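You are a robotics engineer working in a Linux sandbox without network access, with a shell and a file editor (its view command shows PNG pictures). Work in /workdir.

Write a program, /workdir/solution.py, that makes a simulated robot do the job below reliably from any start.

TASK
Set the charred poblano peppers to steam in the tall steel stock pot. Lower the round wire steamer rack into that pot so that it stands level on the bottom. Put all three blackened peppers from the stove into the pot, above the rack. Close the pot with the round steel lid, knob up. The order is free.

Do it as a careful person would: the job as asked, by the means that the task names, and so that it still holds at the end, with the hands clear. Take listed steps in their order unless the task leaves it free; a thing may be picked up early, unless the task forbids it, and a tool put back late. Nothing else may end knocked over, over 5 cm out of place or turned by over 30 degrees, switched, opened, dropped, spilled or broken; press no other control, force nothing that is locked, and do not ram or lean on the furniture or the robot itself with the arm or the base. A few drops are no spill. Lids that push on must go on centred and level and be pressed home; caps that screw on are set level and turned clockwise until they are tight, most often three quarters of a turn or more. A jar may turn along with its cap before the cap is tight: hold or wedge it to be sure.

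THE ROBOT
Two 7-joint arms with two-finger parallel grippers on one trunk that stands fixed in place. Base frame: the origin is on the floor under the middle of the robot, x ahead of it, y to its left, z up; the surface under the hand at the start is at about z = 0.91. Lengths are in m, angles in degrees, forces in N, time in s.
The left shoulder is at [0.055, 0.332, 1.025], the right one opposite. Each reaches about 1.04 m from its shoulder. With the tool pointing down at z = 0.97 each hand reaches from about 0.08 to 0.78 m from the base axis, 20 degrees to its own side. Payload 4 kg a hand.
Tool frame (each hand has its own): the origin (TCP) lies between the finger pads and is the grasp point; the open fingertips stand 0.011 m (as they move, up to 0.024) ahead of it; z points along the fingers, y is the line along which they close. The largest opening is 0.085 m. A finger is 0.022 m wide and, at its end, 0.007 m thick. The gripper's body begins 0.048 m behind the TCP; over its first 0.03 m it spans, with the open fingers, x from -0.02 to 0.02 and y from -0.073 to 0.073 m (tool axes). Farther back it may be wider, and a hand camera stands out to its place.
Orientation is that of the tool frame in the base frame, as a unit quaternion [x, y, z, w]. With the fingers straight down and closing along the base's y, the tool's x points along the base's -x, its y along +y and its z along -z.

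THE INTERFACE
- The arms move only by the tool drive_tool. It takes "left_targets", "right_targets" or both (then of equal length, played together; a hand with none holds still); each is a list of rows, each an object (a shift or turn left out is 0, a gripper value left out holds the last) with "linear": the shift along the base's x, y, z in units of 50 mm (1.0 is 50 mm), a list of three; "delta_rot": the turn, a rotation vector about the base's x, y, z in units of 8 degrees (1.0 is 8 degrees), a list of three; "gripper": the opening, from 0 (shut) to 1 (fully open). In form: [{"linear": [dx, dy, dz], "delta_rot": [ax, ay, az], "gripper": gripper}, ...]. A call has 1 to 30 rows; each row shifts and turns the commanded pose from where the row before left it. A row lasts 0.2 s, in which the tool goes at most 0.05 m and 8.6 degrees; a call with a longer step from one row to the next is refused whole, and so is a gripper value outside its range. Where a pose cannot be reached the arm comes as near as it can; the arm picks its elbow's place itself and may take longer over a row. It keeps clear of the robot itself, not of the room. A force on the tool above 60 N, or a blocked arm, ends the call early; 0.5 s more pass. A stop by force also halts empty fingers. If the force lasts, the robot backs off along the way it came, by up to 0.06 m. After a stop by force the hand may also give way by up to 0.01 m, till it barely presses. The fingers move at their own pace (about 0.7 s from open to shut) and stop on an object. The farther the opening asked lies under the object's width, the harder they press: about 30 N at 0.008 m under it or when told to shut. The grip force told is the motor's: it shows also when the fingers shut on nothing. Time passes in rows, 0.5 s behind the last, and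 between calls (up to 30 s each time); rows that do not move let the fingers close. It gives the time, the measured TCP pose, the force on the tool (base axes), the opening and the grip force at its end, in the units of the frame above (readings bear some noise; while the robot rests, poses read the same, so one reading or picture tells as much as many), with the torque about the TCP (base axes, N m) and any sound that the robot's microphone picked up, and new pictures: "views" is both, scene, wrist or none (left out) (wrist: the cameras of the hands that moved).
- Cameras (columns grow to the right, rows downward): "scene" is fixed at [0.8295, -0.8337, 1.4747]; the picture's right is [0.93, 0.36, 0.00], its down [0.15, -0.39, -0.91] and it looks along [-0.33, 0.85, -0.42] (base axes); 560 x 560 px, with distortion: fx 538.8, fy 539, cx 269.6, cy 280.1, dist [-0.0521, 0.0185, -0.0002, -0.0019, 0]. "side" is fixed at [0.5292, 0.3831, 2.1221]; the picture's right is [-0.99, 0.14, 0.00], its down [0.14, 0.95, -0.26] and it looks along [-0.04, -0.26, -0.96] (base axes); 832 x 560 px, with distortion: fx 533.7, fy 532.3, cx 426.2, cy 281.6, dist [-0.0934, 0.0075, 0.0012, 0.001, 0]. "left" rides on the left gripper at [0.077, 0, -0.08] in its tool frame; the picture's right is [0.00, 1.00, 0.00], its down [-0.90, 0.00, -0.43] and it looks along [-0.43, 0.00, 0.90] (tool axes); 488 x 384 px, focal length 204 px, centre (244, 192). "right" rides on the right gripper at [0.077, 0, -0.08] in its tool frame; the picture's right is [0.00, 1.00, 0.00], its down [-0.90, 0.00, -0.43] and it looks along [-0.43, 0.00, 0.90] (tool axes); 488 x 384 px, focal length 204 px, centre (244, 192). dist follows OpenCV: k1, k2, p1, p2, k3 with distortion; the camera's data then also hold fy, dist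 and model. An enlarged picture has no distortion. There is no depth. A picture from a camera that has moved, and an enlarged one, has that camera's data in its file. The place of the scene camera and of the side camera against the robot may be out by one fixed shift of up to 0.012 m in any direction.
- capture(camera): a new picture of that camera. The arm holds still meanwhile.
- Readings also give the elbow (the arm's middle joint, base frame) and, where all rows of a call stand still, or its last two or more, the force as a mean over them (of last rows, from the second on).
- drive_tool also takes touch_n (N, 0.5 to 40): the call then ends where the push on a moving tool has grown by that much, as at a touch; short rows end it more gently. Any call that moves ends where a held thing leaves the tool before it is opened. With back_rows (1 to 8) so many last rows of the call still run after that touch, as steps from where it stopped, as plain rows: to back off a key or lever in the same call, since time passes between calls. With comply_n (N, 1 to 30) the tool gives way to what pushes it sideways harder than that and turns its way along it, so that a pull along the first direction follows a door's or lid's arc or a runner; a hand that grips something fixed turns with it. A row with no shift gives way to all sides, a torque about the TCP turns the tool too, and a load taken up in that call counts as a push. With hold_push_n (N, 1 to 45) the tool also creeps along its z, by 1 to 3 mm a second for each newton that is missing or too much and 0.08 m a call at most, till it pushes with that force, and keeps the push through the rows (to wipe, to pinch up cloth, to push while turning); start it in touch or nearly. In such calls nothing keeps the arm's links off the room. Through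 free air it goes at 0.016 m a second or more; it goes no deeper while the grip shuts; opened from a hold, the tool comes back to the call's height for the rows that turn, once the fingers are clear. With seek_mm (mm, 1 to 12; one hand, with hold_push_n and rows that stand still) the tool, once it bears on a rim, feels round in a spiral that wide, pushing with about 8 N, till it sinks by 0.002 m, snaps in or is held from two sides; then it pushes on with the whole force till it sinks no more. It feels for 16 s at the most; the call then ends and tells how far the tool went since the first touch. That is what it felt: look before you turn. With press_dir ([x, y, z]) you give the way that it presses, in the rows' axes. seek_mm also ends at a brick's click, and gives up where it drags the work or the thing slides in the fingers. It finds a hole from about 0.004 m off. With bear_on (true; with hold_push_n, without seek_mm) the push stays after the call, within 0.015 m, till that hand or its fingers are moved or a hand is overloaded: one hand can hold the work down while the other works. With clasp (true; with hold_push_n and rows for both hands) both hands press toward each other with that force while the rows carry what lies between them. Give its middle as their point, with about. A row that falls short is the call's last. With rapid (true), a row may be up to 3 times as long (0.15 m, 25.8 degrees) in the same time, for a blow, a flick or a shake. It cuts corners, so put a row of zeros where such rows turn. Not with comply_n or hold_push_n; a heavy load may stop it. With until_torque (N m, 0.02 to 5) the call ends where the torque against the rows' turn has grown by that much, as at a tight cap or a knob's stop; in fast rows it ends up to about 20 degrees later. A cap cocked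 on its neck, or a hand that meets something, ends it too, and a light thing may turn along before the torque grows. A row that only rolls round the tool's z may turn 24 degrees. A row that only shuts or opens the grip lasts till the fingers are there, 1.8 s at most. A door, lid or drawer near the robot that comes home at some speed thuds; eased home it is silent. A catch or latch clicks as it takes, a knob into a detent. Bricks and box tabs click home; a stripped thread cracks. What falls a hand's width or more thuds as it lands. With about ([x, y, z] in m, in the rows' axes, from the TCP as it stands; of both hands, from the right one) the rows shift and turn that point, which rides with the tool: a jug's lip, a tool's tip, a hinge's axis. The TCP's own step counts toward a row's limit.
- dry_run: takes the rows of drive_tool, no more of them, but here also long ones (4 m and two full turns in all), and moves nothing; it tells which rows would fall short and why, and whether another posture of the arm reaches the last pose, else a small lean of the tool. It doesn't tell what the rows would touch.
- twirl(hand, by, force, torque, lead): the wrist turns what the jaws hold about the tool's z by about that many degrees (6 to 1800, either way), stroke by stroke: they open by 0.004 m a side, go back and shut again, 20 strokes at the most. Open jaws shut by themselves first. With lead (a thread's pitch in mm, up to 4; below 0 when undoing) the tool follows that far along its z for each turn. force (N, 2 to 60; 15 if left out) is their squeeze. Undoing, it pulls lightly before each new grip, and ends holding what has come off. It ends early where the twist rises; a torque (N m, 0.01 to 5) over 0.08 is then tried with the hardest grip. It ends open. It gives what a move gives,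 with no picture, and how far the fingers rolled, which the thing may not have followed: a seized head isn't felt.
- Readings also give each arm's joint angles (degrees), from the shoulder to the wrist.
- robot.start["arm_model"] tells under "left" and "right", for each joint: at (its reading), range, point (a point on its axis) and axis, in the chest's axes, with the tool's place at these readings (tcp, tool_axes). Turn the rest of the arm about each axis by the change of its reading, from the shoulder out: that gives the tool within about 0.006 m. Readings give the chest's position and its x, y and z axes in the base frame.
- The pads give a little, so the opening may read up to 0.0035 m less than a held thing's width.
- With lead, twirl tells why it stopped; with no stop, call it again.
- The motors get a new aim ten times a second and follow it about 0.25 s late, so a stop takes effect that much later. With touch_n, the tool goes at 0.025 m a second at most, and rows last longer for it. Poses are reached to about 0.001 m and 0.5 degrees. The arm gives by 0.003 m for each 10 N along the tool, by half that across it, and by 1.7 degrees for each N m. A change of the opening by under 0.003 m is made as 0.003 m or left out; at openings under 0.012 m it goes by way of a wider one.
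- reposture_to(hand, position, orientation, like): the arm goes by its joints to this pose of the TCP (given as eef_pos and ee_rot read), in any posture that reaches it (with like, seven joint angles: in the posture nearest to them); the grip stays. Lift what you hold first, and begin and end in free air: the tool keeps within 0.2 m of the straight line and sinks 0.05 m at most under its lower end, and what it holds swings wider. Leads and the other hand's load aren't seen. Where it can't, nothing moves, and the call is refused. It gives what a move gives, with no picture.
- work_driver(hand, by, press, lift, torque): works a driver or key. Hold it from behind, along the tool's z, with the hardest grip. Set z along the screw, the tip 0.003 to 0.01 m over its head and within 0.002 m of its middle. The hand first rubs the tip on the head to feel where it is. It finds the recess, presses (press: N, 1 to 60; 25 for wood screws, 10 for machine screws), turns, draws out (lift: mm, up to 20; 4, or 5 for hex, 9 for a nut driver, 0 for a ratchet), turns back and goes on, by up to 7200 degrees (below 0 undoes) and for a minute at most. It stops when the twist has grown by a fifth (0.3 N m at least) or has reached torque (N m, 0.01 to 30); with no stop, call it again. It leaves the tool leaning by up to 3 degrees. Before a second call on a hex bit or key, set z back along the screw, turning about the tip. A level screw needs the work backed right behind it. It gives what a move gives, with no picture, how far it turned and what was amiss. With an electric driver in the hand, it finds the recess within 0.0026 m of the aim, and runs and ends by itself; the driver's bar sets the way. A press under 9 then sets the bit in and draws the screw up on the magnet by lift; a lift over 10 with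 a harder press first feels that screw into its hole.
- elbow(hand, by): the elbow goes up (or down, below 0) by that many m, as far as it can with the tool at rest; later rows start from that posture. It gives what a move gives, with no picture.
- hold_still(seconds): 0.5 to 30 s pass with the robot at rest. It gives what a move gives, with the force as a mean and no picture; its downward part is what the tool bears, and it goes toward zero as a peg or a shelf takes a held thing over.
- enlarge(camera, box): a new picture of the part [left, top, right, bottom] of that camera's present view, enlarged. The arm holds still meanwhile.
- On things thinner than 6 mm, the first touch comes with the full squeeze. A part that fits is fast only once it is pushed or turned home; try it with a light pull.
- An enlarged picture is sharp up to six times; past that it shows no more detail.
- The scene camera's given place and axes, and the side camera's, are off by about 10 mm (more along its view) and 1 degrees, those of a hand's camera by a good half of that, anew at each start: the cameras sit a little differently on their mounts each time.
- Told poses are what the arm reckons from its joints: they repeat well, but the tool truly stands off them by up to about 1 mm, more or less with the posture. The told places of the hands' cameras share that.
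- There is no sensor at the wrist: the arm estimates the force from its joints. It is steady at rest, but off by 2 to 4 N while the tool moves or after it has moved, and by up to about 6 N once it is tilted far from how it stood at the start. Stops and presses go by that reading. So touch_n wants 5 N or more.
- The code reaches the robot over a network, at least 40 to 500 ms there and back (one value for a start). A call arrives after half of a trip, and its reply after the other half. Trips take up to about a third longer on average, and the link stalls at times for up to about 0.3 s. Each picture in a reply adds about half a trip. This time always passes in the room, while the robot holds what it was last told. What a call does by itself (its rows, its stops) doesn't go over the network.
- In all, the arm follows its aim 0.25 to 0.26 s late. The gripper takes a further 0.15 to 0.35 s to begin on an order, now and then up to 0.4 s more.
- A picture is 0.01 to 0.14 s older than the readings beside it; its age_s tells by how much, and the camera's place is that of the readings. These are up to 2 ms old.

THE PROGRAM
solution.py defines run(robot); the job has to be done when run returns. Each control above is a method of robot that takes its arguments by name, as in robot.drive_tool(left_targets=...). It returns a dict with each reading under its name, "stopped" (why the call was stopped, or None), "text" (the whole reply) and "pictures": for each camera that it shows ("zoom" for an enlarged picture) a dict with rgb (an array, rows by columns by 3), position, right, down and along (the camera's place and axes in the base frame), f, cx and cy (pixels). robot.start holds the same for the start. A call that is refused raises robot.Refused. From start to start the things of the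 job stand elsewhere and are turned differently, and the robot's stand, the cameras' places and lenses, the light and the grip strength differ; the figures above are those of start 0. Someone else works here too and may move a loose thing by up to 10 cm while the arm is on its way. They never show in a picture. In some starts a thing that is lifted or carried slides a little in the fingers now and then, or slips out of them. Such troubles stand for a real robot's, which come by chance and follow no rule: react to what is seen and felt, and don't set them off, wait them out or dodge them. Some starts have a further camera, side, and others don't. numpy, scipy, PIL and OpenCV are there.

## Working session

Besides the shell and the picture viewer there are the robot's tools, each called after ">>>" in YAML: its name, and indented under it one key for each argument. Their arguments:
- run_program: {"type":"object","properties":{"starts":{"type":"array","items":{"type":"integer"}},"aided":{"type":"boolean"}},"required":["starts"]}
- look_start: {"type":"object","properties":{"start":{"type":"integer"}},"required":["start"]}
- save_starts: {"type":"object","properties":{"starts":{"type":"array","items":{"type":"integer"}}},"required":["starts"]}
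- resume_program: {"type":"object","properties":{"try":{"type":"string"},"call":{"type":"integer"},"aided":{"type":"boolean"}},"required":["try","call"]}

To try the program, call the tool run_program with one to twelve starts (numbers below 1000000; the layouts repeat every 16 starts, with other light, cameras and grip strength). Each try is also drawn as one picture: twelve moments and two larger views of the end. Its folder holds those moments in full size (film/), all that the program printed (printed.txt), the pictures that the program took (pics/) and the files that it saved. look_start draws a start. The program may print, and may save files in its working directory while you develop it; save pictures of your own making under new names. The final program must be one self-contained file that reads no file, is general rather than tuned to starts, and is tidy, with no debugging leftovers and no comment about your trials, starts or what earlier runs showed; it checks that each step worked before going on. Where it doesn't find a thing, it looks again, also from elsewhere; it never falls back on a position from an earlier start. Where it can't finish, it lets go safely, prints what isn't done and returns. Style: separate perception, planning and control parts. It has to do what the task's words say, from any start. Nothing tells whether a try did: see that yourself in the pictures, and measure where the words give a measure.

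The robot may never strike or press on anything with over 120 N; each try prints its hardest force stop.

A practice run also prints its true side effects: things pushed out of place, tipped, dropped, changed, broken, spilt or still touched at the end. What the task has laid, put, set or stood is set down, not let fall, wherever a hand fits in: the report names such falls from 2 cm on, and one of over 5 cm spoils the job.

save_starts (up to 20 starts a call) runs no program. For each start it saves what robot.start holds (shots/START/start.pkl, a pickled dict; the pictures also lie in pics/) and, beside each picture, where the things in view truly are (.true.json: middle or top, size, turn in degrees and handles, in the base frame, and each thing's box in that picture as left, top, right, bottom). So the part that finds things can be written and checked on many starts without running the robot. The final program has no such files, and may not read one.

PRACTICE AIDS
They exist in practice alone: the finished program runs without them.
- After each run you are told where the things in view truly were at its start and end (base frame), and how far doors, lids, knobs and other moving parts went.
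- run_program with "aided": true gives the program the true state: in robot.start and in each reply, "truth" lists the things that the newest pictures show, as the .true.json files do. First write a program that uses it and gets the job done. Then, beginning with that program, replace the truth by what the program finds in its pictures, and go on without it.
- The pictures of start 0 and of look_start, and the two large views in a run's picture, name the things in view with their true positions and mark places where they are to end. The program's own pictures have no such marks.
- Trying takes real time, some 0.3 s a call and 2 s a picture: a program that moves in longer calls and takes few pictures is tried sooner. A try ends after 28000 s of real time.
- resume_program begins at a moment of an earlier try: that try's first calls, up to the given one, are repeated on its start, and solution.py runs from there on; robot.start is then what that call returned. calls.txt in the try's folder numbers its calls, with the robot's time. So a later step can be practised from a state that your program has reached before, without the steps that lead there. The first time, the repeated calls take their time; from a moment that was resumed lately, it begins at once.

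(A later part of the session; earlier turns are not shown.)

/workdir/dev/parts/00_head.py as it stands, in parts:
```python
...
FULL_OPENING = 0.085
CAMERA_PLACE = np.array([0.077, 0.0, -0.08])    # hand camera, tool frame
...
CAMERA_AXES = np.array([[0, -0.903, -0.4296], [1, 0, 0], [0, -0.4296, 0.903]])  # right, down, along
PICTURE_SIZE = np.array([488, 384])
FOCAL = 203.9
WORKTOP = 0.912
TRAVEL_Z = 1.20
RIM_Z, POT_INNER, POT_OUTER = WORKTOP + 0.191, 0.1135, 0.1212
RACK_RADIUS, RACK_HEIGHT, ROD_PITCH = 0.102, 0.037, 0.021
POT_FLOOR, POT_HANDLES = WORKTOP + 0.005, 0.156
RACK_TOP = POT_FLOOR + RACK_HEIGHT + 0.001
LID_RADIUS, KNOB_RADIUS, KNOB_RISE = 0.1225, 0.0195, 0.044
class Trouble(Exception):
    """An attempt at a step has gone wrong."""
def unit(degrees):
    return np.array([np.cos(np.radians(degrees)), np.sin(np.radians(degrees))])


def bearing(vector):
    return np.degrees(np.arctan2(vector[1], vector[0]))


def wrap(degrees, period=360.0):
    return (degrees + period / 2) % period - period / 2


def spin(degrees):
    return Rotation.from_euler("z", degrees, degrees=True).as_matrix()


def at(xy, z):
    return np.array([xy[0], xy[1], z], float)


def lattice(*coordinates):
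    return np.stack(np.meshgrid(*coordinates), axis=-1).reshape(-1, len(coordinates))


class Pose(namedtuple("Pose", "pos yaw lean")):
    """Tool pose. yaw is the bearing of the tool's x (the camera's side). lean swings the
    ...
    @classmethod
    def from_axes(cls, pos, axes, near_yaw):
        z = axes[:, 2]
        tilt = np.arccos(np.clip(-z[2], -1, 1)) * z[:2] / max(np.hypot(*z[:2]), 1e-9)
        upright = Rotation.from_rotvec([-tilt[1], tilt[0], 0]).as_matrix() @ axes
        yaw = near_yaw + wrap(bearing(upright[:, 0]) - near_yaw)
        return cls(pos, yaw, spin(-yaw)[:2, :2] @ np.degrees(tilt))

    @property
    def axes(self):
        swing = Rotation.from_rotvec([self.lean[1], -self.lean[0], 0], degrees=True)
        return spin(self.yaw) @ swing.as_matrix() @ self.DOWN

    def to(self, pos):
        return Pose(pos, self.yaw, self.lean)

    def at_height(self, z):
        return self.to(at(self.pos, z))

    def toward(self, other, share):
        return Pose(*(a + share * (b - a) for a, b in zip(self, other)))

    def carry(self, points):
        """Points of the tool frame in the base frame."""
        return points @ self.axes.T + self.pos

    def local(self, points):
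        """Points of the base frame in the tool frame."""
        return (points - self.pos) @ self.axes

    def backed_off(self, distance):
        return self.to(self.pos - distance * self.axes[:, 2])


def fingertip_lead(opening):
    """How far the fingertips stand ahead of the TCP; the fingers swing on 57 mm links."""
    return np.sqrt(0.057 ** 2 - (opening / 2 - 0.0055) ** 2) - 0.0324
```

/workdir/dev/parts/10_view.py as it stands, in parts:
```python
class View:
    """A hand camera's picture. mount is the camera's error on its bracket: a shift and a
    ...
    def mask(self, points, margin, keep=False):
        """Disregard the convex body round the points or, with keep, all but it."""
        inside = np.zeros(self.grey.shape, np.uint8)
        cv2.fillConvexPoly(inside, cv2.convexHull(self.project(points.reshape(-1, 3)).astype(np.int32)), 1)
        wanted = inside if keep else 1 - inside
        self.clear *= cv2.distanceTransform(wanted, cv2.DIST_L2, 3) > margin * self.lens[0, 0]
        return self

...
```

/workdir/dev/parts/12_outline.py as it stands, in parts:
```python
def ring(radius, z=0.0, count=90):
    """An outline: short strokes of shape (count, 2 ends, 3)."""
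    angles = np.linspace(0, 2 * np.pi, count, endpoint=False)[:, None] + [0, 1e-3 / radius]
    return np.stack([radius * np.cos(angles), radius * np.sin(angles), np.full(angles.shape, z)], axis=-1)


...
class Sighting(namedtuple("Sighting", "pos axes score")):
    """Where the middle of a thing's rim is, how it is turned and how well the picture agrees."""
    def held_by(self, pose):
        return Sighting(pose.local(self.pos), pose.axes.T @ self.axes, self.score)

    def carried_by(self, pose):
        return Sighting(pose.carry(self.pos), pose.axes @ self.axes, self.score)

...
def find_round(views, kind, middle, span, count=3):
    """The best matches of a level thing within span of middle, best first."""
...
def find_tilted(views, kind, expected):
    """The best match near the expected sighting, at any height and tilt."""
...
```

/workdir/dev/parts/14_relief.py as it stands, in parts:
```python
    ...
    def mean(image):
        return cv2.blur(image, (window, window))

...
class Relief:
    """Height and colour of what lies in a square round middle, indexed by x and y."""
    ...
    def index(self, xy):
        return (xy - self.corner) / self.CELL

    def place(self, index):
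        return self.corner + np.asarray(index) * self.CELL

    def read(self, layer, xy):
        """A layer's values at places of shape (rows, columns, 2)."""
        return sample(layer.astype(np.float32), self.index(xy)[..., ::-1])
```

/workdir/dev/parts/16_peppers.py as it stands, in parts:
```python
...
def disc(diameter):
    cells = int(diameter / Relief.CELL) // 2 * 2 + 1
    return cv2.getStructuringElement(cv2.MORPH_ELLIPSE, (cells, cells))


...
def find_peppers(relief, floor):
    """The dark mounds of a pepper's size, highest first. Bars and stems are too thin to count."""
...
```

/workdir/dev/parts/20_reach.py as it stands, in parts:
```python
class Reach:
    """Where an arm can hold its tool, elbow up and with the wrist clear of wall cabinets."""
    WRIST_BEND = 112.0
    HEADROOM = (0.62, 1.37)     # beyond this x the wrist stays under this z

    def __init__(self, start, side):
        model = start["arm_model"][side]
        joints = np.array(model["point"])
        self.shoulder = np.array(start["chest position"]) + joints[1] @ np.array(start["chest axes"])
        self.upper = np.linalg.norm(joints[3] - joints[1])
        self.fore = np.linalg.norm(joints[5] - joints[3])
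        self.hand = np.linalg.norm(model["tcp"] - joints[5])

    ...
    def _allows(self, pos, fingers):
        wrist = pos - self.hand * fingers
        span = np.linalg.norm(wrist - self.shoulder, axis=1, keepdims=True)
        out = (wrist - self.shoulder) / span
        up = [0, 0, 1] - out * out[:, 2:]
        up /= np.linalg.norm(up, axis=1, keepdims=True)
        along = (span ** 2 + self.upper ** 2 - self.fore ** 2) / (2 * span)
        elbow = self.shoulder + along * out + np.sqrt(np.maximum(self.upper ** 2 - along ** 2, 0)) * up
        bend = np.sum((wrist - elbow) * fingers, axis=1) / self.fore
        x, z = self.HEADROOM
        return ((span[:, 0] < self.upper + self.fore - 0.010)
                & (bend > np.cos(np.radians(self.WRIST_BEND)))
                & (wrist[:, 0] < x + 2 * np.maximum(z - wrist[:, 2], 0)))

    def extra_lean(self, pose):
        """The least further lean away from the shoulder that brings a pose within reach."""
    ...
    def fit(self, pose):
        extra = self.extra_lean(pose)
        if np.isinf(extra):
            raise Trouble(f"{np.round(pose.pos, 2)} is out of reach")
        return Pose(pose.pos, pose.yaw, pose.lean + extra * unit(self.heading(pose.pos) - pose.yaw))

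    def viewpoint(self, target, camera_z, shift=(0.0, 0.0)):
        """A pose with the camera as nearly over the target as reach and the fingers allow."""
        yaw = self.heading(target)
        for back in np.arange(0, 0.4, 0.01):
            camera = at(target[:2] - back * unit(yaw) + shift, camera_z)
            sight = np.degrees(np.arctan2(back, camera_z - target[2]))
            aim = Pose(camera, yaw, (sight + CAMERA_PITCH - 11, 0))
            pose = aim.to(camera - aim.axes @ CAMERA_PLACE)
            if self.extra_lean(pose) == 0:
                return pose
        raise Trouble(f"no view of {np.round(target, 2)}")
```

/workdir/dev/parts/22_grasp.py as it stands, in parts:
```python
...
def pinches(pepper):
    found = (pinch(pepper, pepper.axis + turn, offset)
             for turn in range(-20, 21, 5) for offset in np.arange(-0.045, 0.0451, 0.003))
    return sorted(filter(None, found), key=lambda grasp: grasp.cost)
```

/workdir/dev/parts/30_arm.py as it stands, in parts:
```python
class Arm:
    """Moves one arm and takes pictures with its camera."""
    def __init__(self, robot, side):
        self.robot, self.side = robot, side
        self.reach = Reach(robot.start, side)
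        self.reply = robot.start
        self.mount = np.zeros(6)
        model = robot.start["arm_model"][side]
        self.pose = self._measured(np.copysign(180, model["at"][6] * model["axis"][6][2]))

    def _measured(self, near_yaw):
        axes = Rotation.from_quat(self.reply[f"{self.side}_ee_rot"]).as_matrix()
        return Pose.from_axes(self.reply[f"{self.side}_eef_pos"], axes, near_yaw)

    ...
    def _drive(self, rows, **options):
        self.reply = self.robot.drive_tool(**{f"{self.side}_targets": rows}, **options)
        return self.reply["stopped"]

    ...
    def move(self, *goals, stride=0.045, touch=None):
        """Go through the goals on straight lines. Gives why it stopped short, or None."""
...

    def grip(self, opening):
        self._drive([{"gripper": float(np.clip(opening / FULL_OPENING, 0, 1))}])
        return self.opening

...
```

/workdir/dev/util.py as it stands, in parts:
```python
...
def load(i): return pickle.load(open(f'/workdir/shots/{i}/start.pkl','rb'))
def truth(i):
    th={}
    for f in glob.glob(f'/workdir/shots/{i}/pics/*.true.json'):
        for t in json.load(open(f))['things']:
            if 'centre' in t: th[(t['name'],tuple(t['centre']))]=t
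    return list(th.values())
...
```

View /tmp/a.png

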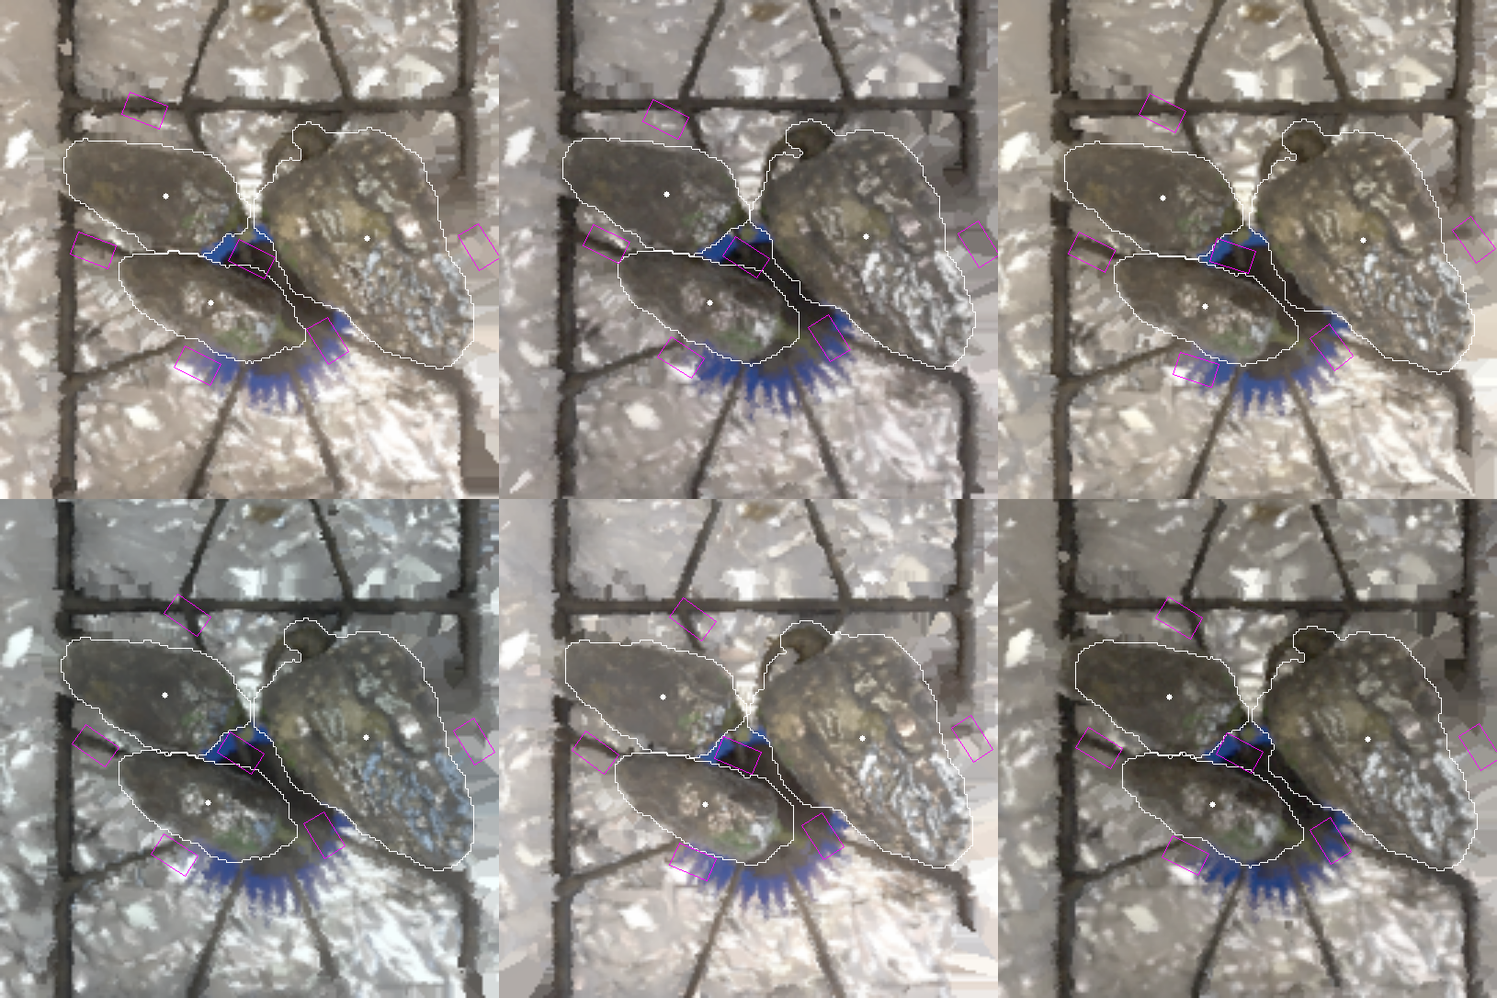

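```bash
cd /workdir/dev; cat > parts/21_hand.py <<'E'


def hand_hull(opening):
    """Points on the outside of fingers, linkage, cameras and wrist, in the tool frame."""
    finger, linkage = opening / 2 + 0.013, 0.064 + 0.009 * opening / FULL_OPENING
    blocks = [((-0.011, 0.011), (-finger, finger), (-0.03, fingertip_lead(opening))),
              ((-0.02, 0.02), (-linkage, linkage), (-0.095, -0.03)),
              ((0.065, 0.103), (-0.015, 0.015), (-0.116, -0.08)),
              ((0.0, 0.076), (-0.045, 0.045), (-0.167, -0.14)),
              ((-0.056, 0.0), (-0.02, 0.02), (-0.122, -0.085))]
    wrist = [ring(0.039, z, 10)[:, 0] for z in np.arange(-0.24, -0.09, 0.02)]
    return np.vstack([lattice(x, y, np.linspace(*z, 4)) for x, y, z in blocks] + wrist)


def room_inside(pot, points):
    """The least distance to the pot's wall of points (..., n, 3) that are down in the pot."""
    room = POT_INNER - np.linalg.norm(points[..., :2] - pot.pos[:2], axis=-1)
    return np.min(room + 4 * np.maximum(points[..., 2] - RIM_Z - 0.005, 0), axis=-1)


def room_outside(pot, points):
    """The least distance of points beside the pot to its wall and handles."""
    return np.min(np.linalg.norm(points[:, :2] - pot.pos[:2], axis=1) - POT_HANDLES
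                  + 4 * np.maximum(points[:, 2] - RIM_Z, 0))


def shortfall(value, wanted, scale):
    return (np.maximum(wanted - value, 0) / scale) ** 2


def both_ways(reach, pos, axis):
    """The yaws along an axis that the wrist can take."""
    heading = reach.heading(pos)
    turns = (wrap(axis - heading), wrap(axis + 180 - heading))
    return [heading + turn for turn in turns if abs(turn) < 125]


def pose_for(held, pos, yaw):
    """The tool pose at a yaw that sets a held round thing level, its middle at pos."""
    level = Pose.from_axes(np.zeros(3), held.axes.T, 0)
    pose = Pose(np.zeros(3), yaw, level.lean)
    return pose.to(pos - pose.carry(held.pos))
E
cat > parts/24_plans.py <<'E'


def plan_rack_landing(reach, held, pot):
    """The cost and the pose of standing the held rack in the pot."""
    hull, plans = hand_hull(RACK_OPENING), []
    for turn in range(-120, 121, 10):
        level = pose_for(held, at(pot.pos, POT_FLOOR + RACK_HEIGHT), reach.heading(pot.pos) + turn)
        pose = reach.fit(level)
        cost = (shortfall(room_inside(pot, pose.carry(hull)), 0.014, 0.005) + (turn / 200) ** 2
                + np.sum((pose.lean - level.lean) ** 2) / 4 + reach.extra_lean(level.at_height(RIM_Z + 0.06)) / 20)
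        plans.append((cost, pose))
    return min(plans, key=lambda plan: plan[0])


def plan_rack_pinch(reach, rack, pot):
    """A pinch on the three middle rods that can be reached here and fits into the pot."""
    hull, plans = hand_hull(RACK_OPENING), []
    for yaw in both_ways(reach, rack.pos, bearing(rack.axes[:, 0])):
        for back in (0.012, 0.018, 0.024, 0.03):
            pos = rack.pos - at(back * unit(yaw), -0.005)
            for along in range(0, 25, 4):
                poses = (Pose(pos, yaw, (along, side)) for side in sorted(range(-30, 31), key=abs))
                pose = next((pose for pose in poses if reach.extra_lean(pose) == 0), None)
                if pose is not None:
                    cost = (plan_rack_landing(reach, rack.held_by(pose), pot)[0] + (back / 0.03) ** 2
                            + (pose.lean[1] / 10) ** 2 + (along / 30) ** 2
                            + shortfall(room_outside(pot, pose.carry(hull)), 0.015, 0.005))
                    plans.append(Grasp(cost, pose, RACK_OPENING, 2 * ROD_PITCH + 0.003))
    if not plans:
        raise Trouble("the rack is out of reach")
    return min(plans, key=lambda grasp: grasp.cost)


def plan_knob_pinch(reach, lid, pot):
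    """A pinch on the lid's knob, leaning as the hand will have to over the pot."""
    lean = reach.extra_lean(Pose(at(pot.pos, RIM_Z + 0.08), 0))
    pos, hull, plans = lid.pos + (KNOB_RISE + 0.005) * lid.axes[:, 2], hand_hull(FULL_OPENING), []
    for turn in range(-90, 91, 10):
        level = Pose(pos, reach.heading(pos) + turn, (lean, 0))
        if reach.extra_lean(level) == 0:
            cost = (turn / 90) ** 2 + shortfall(room_outside(pot, level.carry(hull)), 0.02, 0.005)
            plans.append(Grasp(cost, level, 0.07, 2 * KNOB_RADIUS))
    if not plans:
        raise Trouble("the lid is out of reach")
    return min(plans, key=lambda grasp: grasp.cost)


def plan_pepper_pinch(reach, peppers, pot):
    """The pepper that is easiest to take, and the pinch for it."""
    plans = []
    for pepper in peppers:
        for grasp in pinches(pepper)[:20]:
            for yaw in both_ways(reach, grasp.pose.pos, grasp.pose.yaw):
                upright = Pose(grasp.pose.pos, yaw)
                lean = reach.extra_lean(upright)
                if lean < 30:
                    pose = reach.fit(upright)
                    cost = (grasp.cost + ((yaw - reach.heading(pose.pos)) / 200) ** 2 + (lean / 15) ** 2
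                            + shortfall(room_outside(pot, pose.carry(hand_hull(grasp.opening))), 0.015, 0.005))
                    plans.append((pepper, grasp._replace(cost=cost, pose=pose)))
    if not plans:
        raise Trouble("no way to grip a pepper")
    return min(plans, key=lambda plan: plan[1].cost)


def plan_pepper_landing(reach, underside, opening, pot, contents, leave_room):
    """The pose that lays a held pepper lowest in the pot, with the hand clear of the wall."""
    offsets = lattice(*[np.arange(-0.07, 0.071, 0.007)] * 2, [0])
    places = offsets[np.linalg.norm(offsets, axis=1) < 0.07, None] + at(pot.pos, 0)
    hull = hand_hull(opening)
    tips = lattice((-0.011, 0, 0.011), np.outer((-1, 1), opening / 2 + np.array([0, 0.007])), [fingertip_lead(opening)])

    def resting_height(points):
        ground = contents.relief.read(contents.ground, points[..., :2] + contents.pot.pos[:2] - pot.pos[:2])
        return np.max(np.maximum(ground, RACK_TOP) - points[..., 2], axis=1)

    plans = []
    for turn, along, side in lattice(range(-105, 106, 15), (0, 8, 16), (-16, -8, 0, 8, 16)):
        pose = reach.fit(Pose(at(pot.pos, RACK_TOP + 0.03), reach.heading(pot.pos) + turn, (along, side)))
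        body = places + underside @ pose.axes.T
        lying = resting_height(body)
        z = np.maximum(lying, resting_height(places + tips @ pose.axes.T))
        pos = places + z[:, None, None] * [0, 0, 1]
        middle = np.linalg.norm(body.mean(axis=1)[:, :2] - pot.pos[:2], axis=1)
        cost = ((lying + np.mean(body[..., 2], axis=1) - RACK_TOP) / 0.01 + (z - lying) / 0.005
                + shortfall(room_inside(pot, pos + hull @ pose.axes.T), 0.014, 0.004)
                + shortfall(room_inside(pot, body), 0.012, 0.004)
                + np.sum((pose.lean / 20) ** 2) + (turn / 200) ** 2 - leave_room * middle / 0.015)
        plans.append((cost.min(), pose.to(pos[cost.argmin(), 0])))
    for _, pose in sorted(plans, key=lambda plan: plan[0]):
        way = [reach.fit(pose.at_height(z)) for z in np.arange(pose.pos[2], RIM_Z, 0.02)]
        if all(room_inside(pot, step.carry(hull)) > 0.005 for step in way):
            return pose
    raise Trouble("no room for the hand in the pot")
E
cat >> parts/00_head.py <<'E'
E
sed -i 's/^POT_FLOOR, POT_HANDLES/RACK_OPENING = 0.051\nPOT_FLOOR, POT_HANDLES/' parts/00_head.py
cat >> parts/16_peppers.py <<'E'


class Contents:
    """What lies in the pot: the ground that a pepper would land on, and the bulk above the rack."""

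    def __init__(self, views, pot):
        for view in views:
            view.mask(pot.points(ring(POT_INNER)), 0.01, keep=True)
        self.pot, self.relief = pot, Relief(views, pot.pos, 0.135, np.arange(POT_FLOOR - 0.02, 1.05, 0.0025))
        cells = np.indices(self.relief.height.shape).transpose(1, 2, 0)
        within = np.linalg.norm(self.relief.place(cells) - pot.pos[:2], axis=-1) < POT_INNER - 0.006
        self.ground = cv2.morphologyEx(self.relief.height * within, cv2.MORPH_OPEN, disc(0.015))
        self.bulk = np.sum(np.maximum(self.ground - RACK_TOP - 0.008, 0)) * Relief.CELL ** 2
E
python - <<'E'
p='parts/16_peppers.py';s=open(p).read()
s=s.replace('''    @property
    def points(self):
        return np.column_stack([self.relief.place(np.argwhere(self.mask)), self.relief.height[self.mask]])
''','''    @property
    def underside(self):
        """Points of the hidden side, taken to mirror the side that is seen."""
        cells = np.argwhere(self.mask[::5, ::5]) * 5
        rise = np.clip(self.relief.height[tuple(cells.T)] - (self.top - 0.017), 0, 0.019)
        return np.column_stack([self.relief.place(cells), self.top - 0.017 - rise])
''')
open(p,'w').write(s)
p='parts/20_reach.py';s=open(p).read()
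s=s.replace('''        return ((span[:, 0] < self.upper + self.fore - 0.010)
''','''        return ((span[:, 0] < self.upper + self.fore - 0.010) & (span[:, 0] > self.FOLDED)
''').replace('''    WRIST_BEND = 112.0
''','''    WRIST_BEND = 112.0
    FOLDED = 0.28               # the least distance from shoulder to wrist
''').replace('''    def viewpoint(self, target, camera_z, shift=(0.0, 0.0)):''','''    def viewpoint(self, target, camera_z, shift=(0.0, 0.0), stand_off=0.0):''').replace("np.arange(0, 0.4, 0.01)","np.arange(stand_off, 0.4, 0.01)")
open(p,'w').write(s)
p='parts/30_arm.py';s=open(p).read()
a=s.index("    def grip(")
s=s[:a]+'''    def go(self, *goals, **options):
        """Move where nothing should be in the way."""
        stopped = self.move(*goals, **options)
        if stopped:
            raise Trouble(f"the {self.side} arm stopped: {stopped}")

    def travel(self, goal, height=CLEAR_Z, stride=0.045):
        """Rise above the pot's rim, cross over and come down to the goal."""
        way = [self.pose.at_height(height)] if self.pose.pos[2] < height - 0.001 else []
        if goal.pos[2] < height - 0.001:
            way.append(goal.at_height(height))
        self.go(*way, goal, stride=stride)

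    def lower(self, goal, early=0.015, beyond=0.012):
        """Sink toward the goal till something bears the load. Gives the height of that over the goal."""
        z = goal.pos[2]
        if not self.move(goal.at_height(z + early), stride=0.005, touch=TOUCH):
            self.move(goal.at_height(z - beyond), stride=0.002, touch=TOUCH)
        return self.pose.pos[2] - z

    def grip(self, opening):
        self._drive([{"gripper": float(np.clip(opening / FULL_OPENING, 0, 1))}])
        return self.opening

    def look(self, target=None, radius=None):
        """A picture from here; with a target, enlarged to a level circle round it."""
        if target is None:
            return View(self.robot.capture(camera=self.side)["pictures"][self.side], self.opening, self.mount)
        seen = (self.pose.local(ring(radius)[:, 0] + target) - CAMERA_PLACE) @ CAMERA_AXES.T
        pixels = np.clip(FOCAL * seen[:, :2] / np.maximum(seen[:, 2:], 0.01) + PICTURE_SIZE / 2, 0, PICTURE_SIZE)
        box = np.concatenate([pixels.min(axis=0), pixels.max(axis=0)]).astype(int).tolist()
        return View(self.robot.enlarge(camera=self.side, box=box)["pictures"]["zoom"], self.opening, self.mount)

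    def scan(self, target, radius, camera_z, baseline):
        """Pictures of a target from over it and from six places round about."""
        views = []
        for shift in [np.zeros(2)] + [baseline * unit(angle) for angle in range(15, 360, 60)]:
            self.travel(self.reach.viewpoint(target, camera_z, shift))
            views.append(self.look(target, radius))
        return views

    def calibrate(self):
        """Find how the camera sits on its bracket from pictures of whatever lies ahead."""
        middle = at(self.reach.shoulder * [1, 0.85, 1] + [0.49, 0, 0], 1.30)
        for attempt in range(3):
            views = []
            for x, y, yaw, lean in ((0, 0, 0, 25), (0, 0, 65, 25), (0, 0.08, 0, 25), (-0.06, 0, 0, 8),
                                    (0.03, 0, 0, 45), (0, -0.04, -65, 25)):
                aim = Pose(middle + [x, y - 0.08 * attempt, 0], yaw, (lean, 0))
                self.travel(aim.to(aim.pos - aim.axes @ CAMERA_PLACE))
                views.append(self.look())
            self.mount, agreeing = calibrate(views)
            if agreeing > 80:
                return
        raise Trouble(f"the {self.side} camera could not be calibrated")

    def unwind(self):
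        """Turn the camera outward and take the posture with all joints mid-range."""
        x, y, _ = self.pose.pos
        self.move(Pose((x, y, TRAVEL_Z), self.pose.yaw / 2))
        self.reply = self.robot.reposture_to(
            hand=self.side, position=self.home.pos.tolist(), like=[0, 10, 0, 80, 0, 80, 0],
            orientation=Rotation.from_matrix(self.home.axes).as_quat().tolist())
        self.pose = self._measured(0)
'''
s=s.replace('''model["at"][6] * model["axis"][6][2]))
''','''model["at"][6] * model["axis"][6][2]))
        self.home = Pose(at(self.pose.pos, TRAVEL_Z) + [0.04, 0, 0], 0, (10, 0))
''')
open(p,'w').write(s)
p='parts/00_head.py';s=open(p).read()
s=s.replace("TRAVEL_Z = 1.20\n","TRAVEL_Z, CLEAR_Z = 1.20, 1.14\nTOUCH = 6.0\n")
open(p,'w').write(s)
E
cat > parts/40_job.py <<'E'


class Job:
    """The steps of the job. The left hand takes rack and lid, the right hand the peppers."""
    SURVEYS = (((0.5, 0.35), (0.75, 0.3), (0.72, 0.03), (0.5, 0.03)),
               ((0.42, 0.12), (0.62, 0.18), (0.85, 0.15), (0.8, 0.45), (0.55, 0.52), (0.6, -0.12)))
    SURE = 0.3

    def __init__(self, robot):
        self.left, self.right = Arm(robot, "left"), Arm(robot, "right")
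        self.last_seen = {}
        self.survey = []

    @property
    def pot(self):
        return self.last_seen[POT.name]

    def prepare(self):
        for arm in (self.left, self.right):
            arm.unwind()
            arm.calibrate()
            arm.travel(arm.home)

    def inspect(self, arm, kind, near):
        """A close look for a thing at about the given place."""
        for _ in range(2):
            target = at(near, kind.z)
            arm.travel(arm.reach.viewpoint(target, 1.31 if kind is POT else 1.25))
            seen = find_round([arm.look(target, kind.radius + 0.03)], kind, near[:2], 0.03)[0]
            if seen.score > self.SURE:
                self.last_seen[kind.name] = seen
                return seen
            near = find_round([arm.look()], kind, near[:2], 0.13)[0].pos
        return None

    def locate(self, kind):
        """Find a thing: where it was, else in the survey of the worktop, else in new surveys."""
        if kind.name in self.last_seen and self.inspect(self.left, kind, self.last_seen[kind.name].pos):
            return self.last_seen[kind.name]
        for targets in (None,) + self.SURVEYS:
            if targets:
                self.survey = []
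                for target in targets:
                    self.left.travel(self.left.reach.viewpoint(at(target, 1.0), 1.31))
                    self.survey.append(self.left.look())
            guesses = find_round(self.survey, kind, (0.62, 0.22), (0.32, 0.4), 8) if self.survey else []
            for guess in guesses[:2]:
                if self.inspect(self.left, kind, guess.pos):
                    return self.last_seen[kind.name]
        raise Trouble(f"the {kind.name} was not found")

    def take(self, arm, grasp, still_there):
        """Come down on a thing, make sure that it has stayed, and grip it."""
        hover = grasp.pose.backed_off(0.05)
        arm.grip(grasp.opening)
        arm.travel(hover)
        if not still_there(arm.look()):
            raise Trouble("the thing to take has moved")
        if arm.move(grasp.pose, stride=0.005, touch=TOUCH):
            if arm.pose.pos[2] > grasp.pose.pos[2] + 0.006:
                raise Trouble("the fingers met something")
            arm.go(arm.pose.backed_off(0.002))
        if abs(arm.grip(0) - grasp.width) > 0.014:
            arm.grip(grasp.opening)
            raise Trouble("the grip missed")

    def take_round(self, kind, plan):
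        seen = self.locate(kind)

        def still_there(view):
            now = find_round([view], kind, seen.pos[:2], 0.02)[0]
            note('hover', now, seen)
            return now.score > self.SURE and np.linalg.norm(now.pos - seen.pos) < 0.004

        grasp = plan(self.left.reach, seen, self.pot)
        note('grasp', grasp)
        self.take(self.left, grasp, still_there)
        held = seen.held_by(self.left.pose)
        self.left.go(self.left.pose.at_height(TRAVEL_Z + 0.01), stride=0.025)
        return held

    def check_hold(self, kind, held):
        arm = self.left
        seen = find_tilted([arm.look()], kind, held.carried_by(arm.pose))
        note('in hand', seen, held.carried_by(arm.pose))
        if seen.score < 0.2:
            raise Trouble(f"the {kind.name} is not where it should be in the hand")
        return seen.held_by(arm.pose)

    def recheck_pot(self, view):
        seen = find_round([view], POT, self.pot.pos[:2], 0.12)[0]
        note('pot', seen, self.pot)
        if seen.score < 0.2:
            raise Trouble("the pot is not in sight")
        moved = np.linalg.norm(seen.pos - self.pot.pos)
        self.last_seen[POT.name] = seen
        return moved > 0.004

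    def put_rack(self):
        arm = self.left
        self.locate(POT)
        held = self.take_round(RACK, plan_rack_pinch)
        for _ in range(3):
            landing = plan_rack_landing(arm.reach, held, self.pot)[1]
            arm.travel(landing.at_height(TRAVEL_Z - 0.02), TRAVEL_Z, stride=0.025)
            held = self.check_hold(RACK, held)
            if not self.recheck_pot(arm.look()):
                break
        landing = plan_rack_landing(arm.reach, held, self.pot)[1]
        note('landing', landing)
        arm.go(landing.at_height(TRAVEL_Z - 0.02))
        gap = arm.lower(landing)
        note('gap', gap)
        arm.grip(RACK_OPENING)
        arm.go(arm.pose.backed_off(0.03), landing.at_height(RIM_Z), stride=0.02)
        arm.travel(arm.reach.viewpoint(self.pot.pos, 1.31))
        arm.grip(FULL_OPENING)
        view = arm.look(self.pot.pos, 0.14)
        self.recheck_pot(view)
        standing = RACK._replace(z=POT_FLOOR + RACK_HEIGHT)
        seen = find_round([view], standing, self.pot.pos[:2], 0.015)[0]
        note('rack in pot', seen, find_tilted([view], standing, seen))
        arm.travel(arm.home)

    def scan_pot(self):
        arm = self.right
        if not self.inspect(arm, POT, self.pot.pos):
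            raise Trouble("the pot is not in sight")
        contents = Contents(arm.scan(self.pot.pos, 0.13, 1.31, 0.025), self.pot)
        note('contents', contents)
        return contents

    def search_peppers(self, middle):
        arm = self.right
        views = arm.scan(at(middle, 0.97), 0.25, 1.31, 0.05)
        for view in views:
            view.mask(self.pot.points(np.vstack([ring(POT_HANDLES), ring(POT_OUTER, WORKTOP - RIM_Z)])), 0.01)
        relief = Relief(views, middle, 0.25, np.arange(WORKTOP - 0.015, 1.02, 0.004))
        found = find_peppers(relief, 0.94)
        note('wide', relief, found)
        return found

    def scan_peppers(self, middle):
        views = self.right.scan(at(middle, 0.97), 0.125, 1.25, 0.035)
        relief = Relief(views, middle, 0.135, np.arange(WORKTOP - 0.015, 1.02, 0.0025))
        found = find_peppers(relief, 0.94)
        note('close', relief, found)
        return found

    def put_peppers(self):
        arm = self.right
        contents = self.scan_pot()
        peppers = self.search_peppers((0.62, -0.31))
        for count in range(3):
            peppers = self.scan_peppers(np.mean([pepper.centre for pepper in peppers], axis=0))
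            pepper, grasp = plan_pepper_pinch(arm.reach, peppers, self.pot)
            note('pinch', grasp)
            peppers = [other for other in peppers if other is not pepper]
            self.take(arm, grasp, lambda view: True)
            note('width', arm.opening)
            underside, opening = arm.pose.local(pepper.underside), min(arm.opening + 0.012, FULL_OPENING)
            landing = plan_pepper_landing(arm.reach, underside, opening, self.pot, contents, count < 2)
            note('landing', landing)
            entry = landing.to(at(self.pot.pos, TRAVEL_Z) - at(underside.mean(axis=0) @ landing.axes.T, 0))
            arm.travel(entry, TRAVEL_Z, stride=0.025)
            arm.look()
            arm.go(entry.at_height(RIM_Z), landing.at_height(landing.pos[2] + 0.05), stride=0.005, touch=TOUCH)
            gap = arm.lower(landing)
            note('gap', gap)
            arm.grip(opening)
            arm.go(arm.pose.backed_off(0.01), landing.at_height(landing.pos[2] + 0.05), entry.at_height(RIM_Z), entry, stride=0.02)
            arm.grip(FULL_OPENING)
            contents = self.scan_pot()
        arm.travel(arm.home)

    def put_lid(self):
        arm, watcher = self.left, self.right
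        held = self.take_round(LID, plan_knob_pinch)
        watcher.travel(watcher.reach.viewpoint(self.pot.pos, 1.32, stand_off=0.24))
        watcher.look(self.pot.pos, 0.15)
        landing = pose_for(held, self.pot.pos, arm.reach.heading(self.pot.pos))
        arm.travel(landing.at_height(TRAVEL_Z + 0.01), TRAVEL_Z + 0.01, stride=0.025)
        held = self.check_hold(LID, held)
        pot = self.pot
        self.recheck_pot(watcher.look(self.pot.pos, 0.15).mask(held.carried_by(arm.pose).points(LID.outline), 0.015))
        landing = pose_for(held, self.pot.pos, arm.reach.heading(self.pot.pos))
        arm.go(landing.at_height(TRAVEL_Z + 0.01))
        gap = arm.lower(landing, beyond=0.02)
        note('gap', gap)
        watcher.look(self.pot.pos, 0.15)
        arm.grip(0.07)
        arm.go(arm.pose.backed_off(0.05))
        arm.grip(FULL_OPENING)
        arm.travel(arm.reach.viewpoint(self.pot.pos, 1.32))
        view = arm.look(self.pot.pos, 0.15)
        seen = find_round([view], LID._replace(z=RIM_Z + 0.003), self.pot.pos[:2], 0.03)[0]
        note('lid on pot', seen, find_tilted([view], LID, seen))
        arm.travel(arm.home)
        watcher.look(self.pot.pos, 0.15)
        watcher.travel(watcher.home)


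def run(robot):
    job = Job(robot)
    job.prepare()
    job.put_rack()
    job.put_peppers()
    job.put_lid()
E
cat > rec.py <<'E'


import pickle, sys, time, traceback
np.set_printoptions(precision=4, suppress=True, linewidth=200)
LOG=[]
class Rec:
    def __init__(s, robot):
        s._r=robot; s.start=robot.start; s.Refused=robot.Refused; s.width={'left':0.085,'right':0.085}; s.n=0; s.clock=0
    def __getattr__(s,name):
        f=getattr(s._r,name)
        def call(**kw):
            r=f(**kw); s.n+=1
            for h in s.width:
                s.width[h]=r.get(h+'_gripper_width',s.width[h])
            s.clock=r.get('clock',s.clock)
            fr=sys._getframe(1); st=[]
            while fr and len(st)<8: st.append(fr.f_code.co_name); fr=fr.f_back
            e=dict(n=s.n,call=name,stack=st,clock=s.clock,kw={k:(v if 'targets' not in k else len(v)) for k,v in kw.items()},width=dict(s.width),
                   reply={k:v for k,v in r.items() if k not in('pictures',)})
            if r.get('pictures'):
                p=dict(list(r['pictures'].values())[0]); p['png']=cv2.imencode('.png',p.pop('rgb'))[1]; e['pic']=p
            LOG.append(e)
            return r
        return call
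def _plain(v):
    if isinstance(v,(Relief,Contents)): return {k:_plain(x) for k,x in v.__dict__.items()}
    if isinstance(v,Pepper): return {k:x for k,x in v._asdict().items() if k!='relief'}
    if isinstance(v,Kind): return v.name
    if hasattr(v,'_asdict'): return {k:_plain(x) for k,x in v._asdict().items()}
    if isinstance(v,(list,tuple)): return [_plain(x) for x in v]
    if isinstance(v,View): return None
    if isinstance(v,(np.ndarray,np.generic,int,float,str,bool,type(None))): return v
    return type(v).__name__
def note(tag,*v): LOG.append(dict(note=tag,v=_plain(v)))
_cal=calibrate
def calibrate(views):
    r=_cal(views); note('mount',*r); return r
_run=run
def run(robot):
    try: _run(Rec(robot))
    except Exception: print(traceback.format_exc()[-900:])
    finally: pickle.dump(LOG,open('log.pkl','wb'))
E
cat > build.sh <<'E'
#!/bin/sh
cd /workdir; cat dev/parts/*.py dev/rec.py > solution.py; python -m py_compile solution.py && wc -l solution.py
E
chmod +x build.sh; ./build.sh
cat > t10.py <<'E'
from h import *
for s in range(16):
    st=load(s);T=truth(s);g=lambda n:[t for t in T if t['name']==n][0]
    L=Reach(st,'left');Rr=Reach(st,'right')
    pot,rack,lid=g('tamale pot'),g('steamer rack'),g('tamale pot lid')
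    pot=Sighting(at(pot['centre'],RIM_Z),np.eye(3),1);rack=Sighting(at(rack['centre'],RACK.z),spin(rack['yaw']),1);lid=Sighting(at(lid['centre'],LID.z),np.eye(3),1)
    t=time.time();gr=plan_rack_pinch(L,rack,pot);dt=time.time()-t;c,p=plan_rack_landing(L,rack.held_by(gr.pose),pot)
    gl=plan_knob_pinch(L,lid,pot)
    print(s,round(dt,1),'cost',round(gr.cost,1),'yaw',round(gr.pose.yaw),gr.pose.lean,rack.held_by(gr.pose).pos,'| land',round(p.yaw),p.lean.round(1),round(room_inside(pot,p.carry(hand_hull(.051))),4),'| lid',round(gl.pose.yaw),gl.pose.lean)
E
python t10.py
```

```text
1071 solution.py
0 0.5 cost 0.2 yaw -90 [0. 0.] [0.012 0.    0.005] | land -30 [0. 0.] 0.0213 | lid 15 [0. 0.]
1 0.7 cost 2.1 yaw -92 [ 4. 14.] [0.0116 0.0013 0.0057] | land -31 [ 4. 14.] 0.0153 | lid 12 [0. 0.]
2 0.6 cost 0.2 yaw -90 [0. 0.] [0.012 0.    0.005] | land -35 [0. 0.] 0.0213 | lid -1 [1.75 0.  ]
3 0.7 cost 0.7 yaw -90 [12.  6.] [0.0107 0.0006 0.0074] | land -36 [12.  6.] 0.0162 | lid -6 [8.5 0. ]
4 0.5 cost 0.2 yaw -108 [4. 0.] [ 0.0116 -0.      0.0058] | land -32 [ 4. -0.] 0.027 | lid 7 [5. 0.]
5 0.8 cost 3.7 yaw -90 [ 8. 17.] [0.0112 0.0017 0.0064] | land -31 [ 8. 17.] 0.0103 | lid 11 [1. 0.]
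6 0.3 cost 0.3 yaw -11 [8. 0.] [ 0.0112 -0.      0.0066] | land -35 [ 8. -0.] 0.0267 | lid -5 [13.75  0.  ]
7 0.5 cost 0.2 yaw -90 [0. 0.] [0.012 0.    0.005] | land -35 [0. 0.] 0.0213 | lid 3 [0.75 0.  ]
8 0.2 cost 1.3 yaw -1 [16. -5.] [ 0.0102 -0.0006  0.0081] | land -36 [16. -5.] 0.01 | lid 2 [10.25  0.  ]
9 0.7 cost 0.7 yaw -90 [8. 7.] [0.0112 0.0007 0.0066] | land -36 [8. 7.] 0.0218 | lid -4 [8.75 0.  ]
10 0.6 cost 0.5 yaw -94 [4. 6.] [0.0116 0.0006 0.0058] | land -56 [4. 6.] 0.025 | lid 2 [10.  0.]
11 0.8 cost 3.7 yaw -90 [ 8. 17.] [0.0112 0.0017 0.0064] | land -32 [ 8. 17.] 0.0103 | lid 11 [0. 0.]
12 0.6 cost 1.2 yaw -87 [12.  4.] [0.0107 0.0004 0.0074] | land -35 [12.  4.] 0.0174 | lid -2 [30.75  0.  ]
13 0.3 cost 0.2 yaw -6 [0. 0.] [ 0.012 -0.     0.005] | land -35 [0. 0.] 0.0213 | lid -1 [0.75 0.  ]
14 0.7 cost 3.9 yaw -78 [12. 16.] [0.0107 0.0017 0.0072] | land -32 [12. 16.] 0.009 | lid 12 [3.5 0. ]
15 0.6 cost 0.2 yaw -90 [4. 1.] [0.0116 0.0001 0.0058] | land -39 [4. 1.] 0.0267 | lid -7 [4.5 0. ]
```

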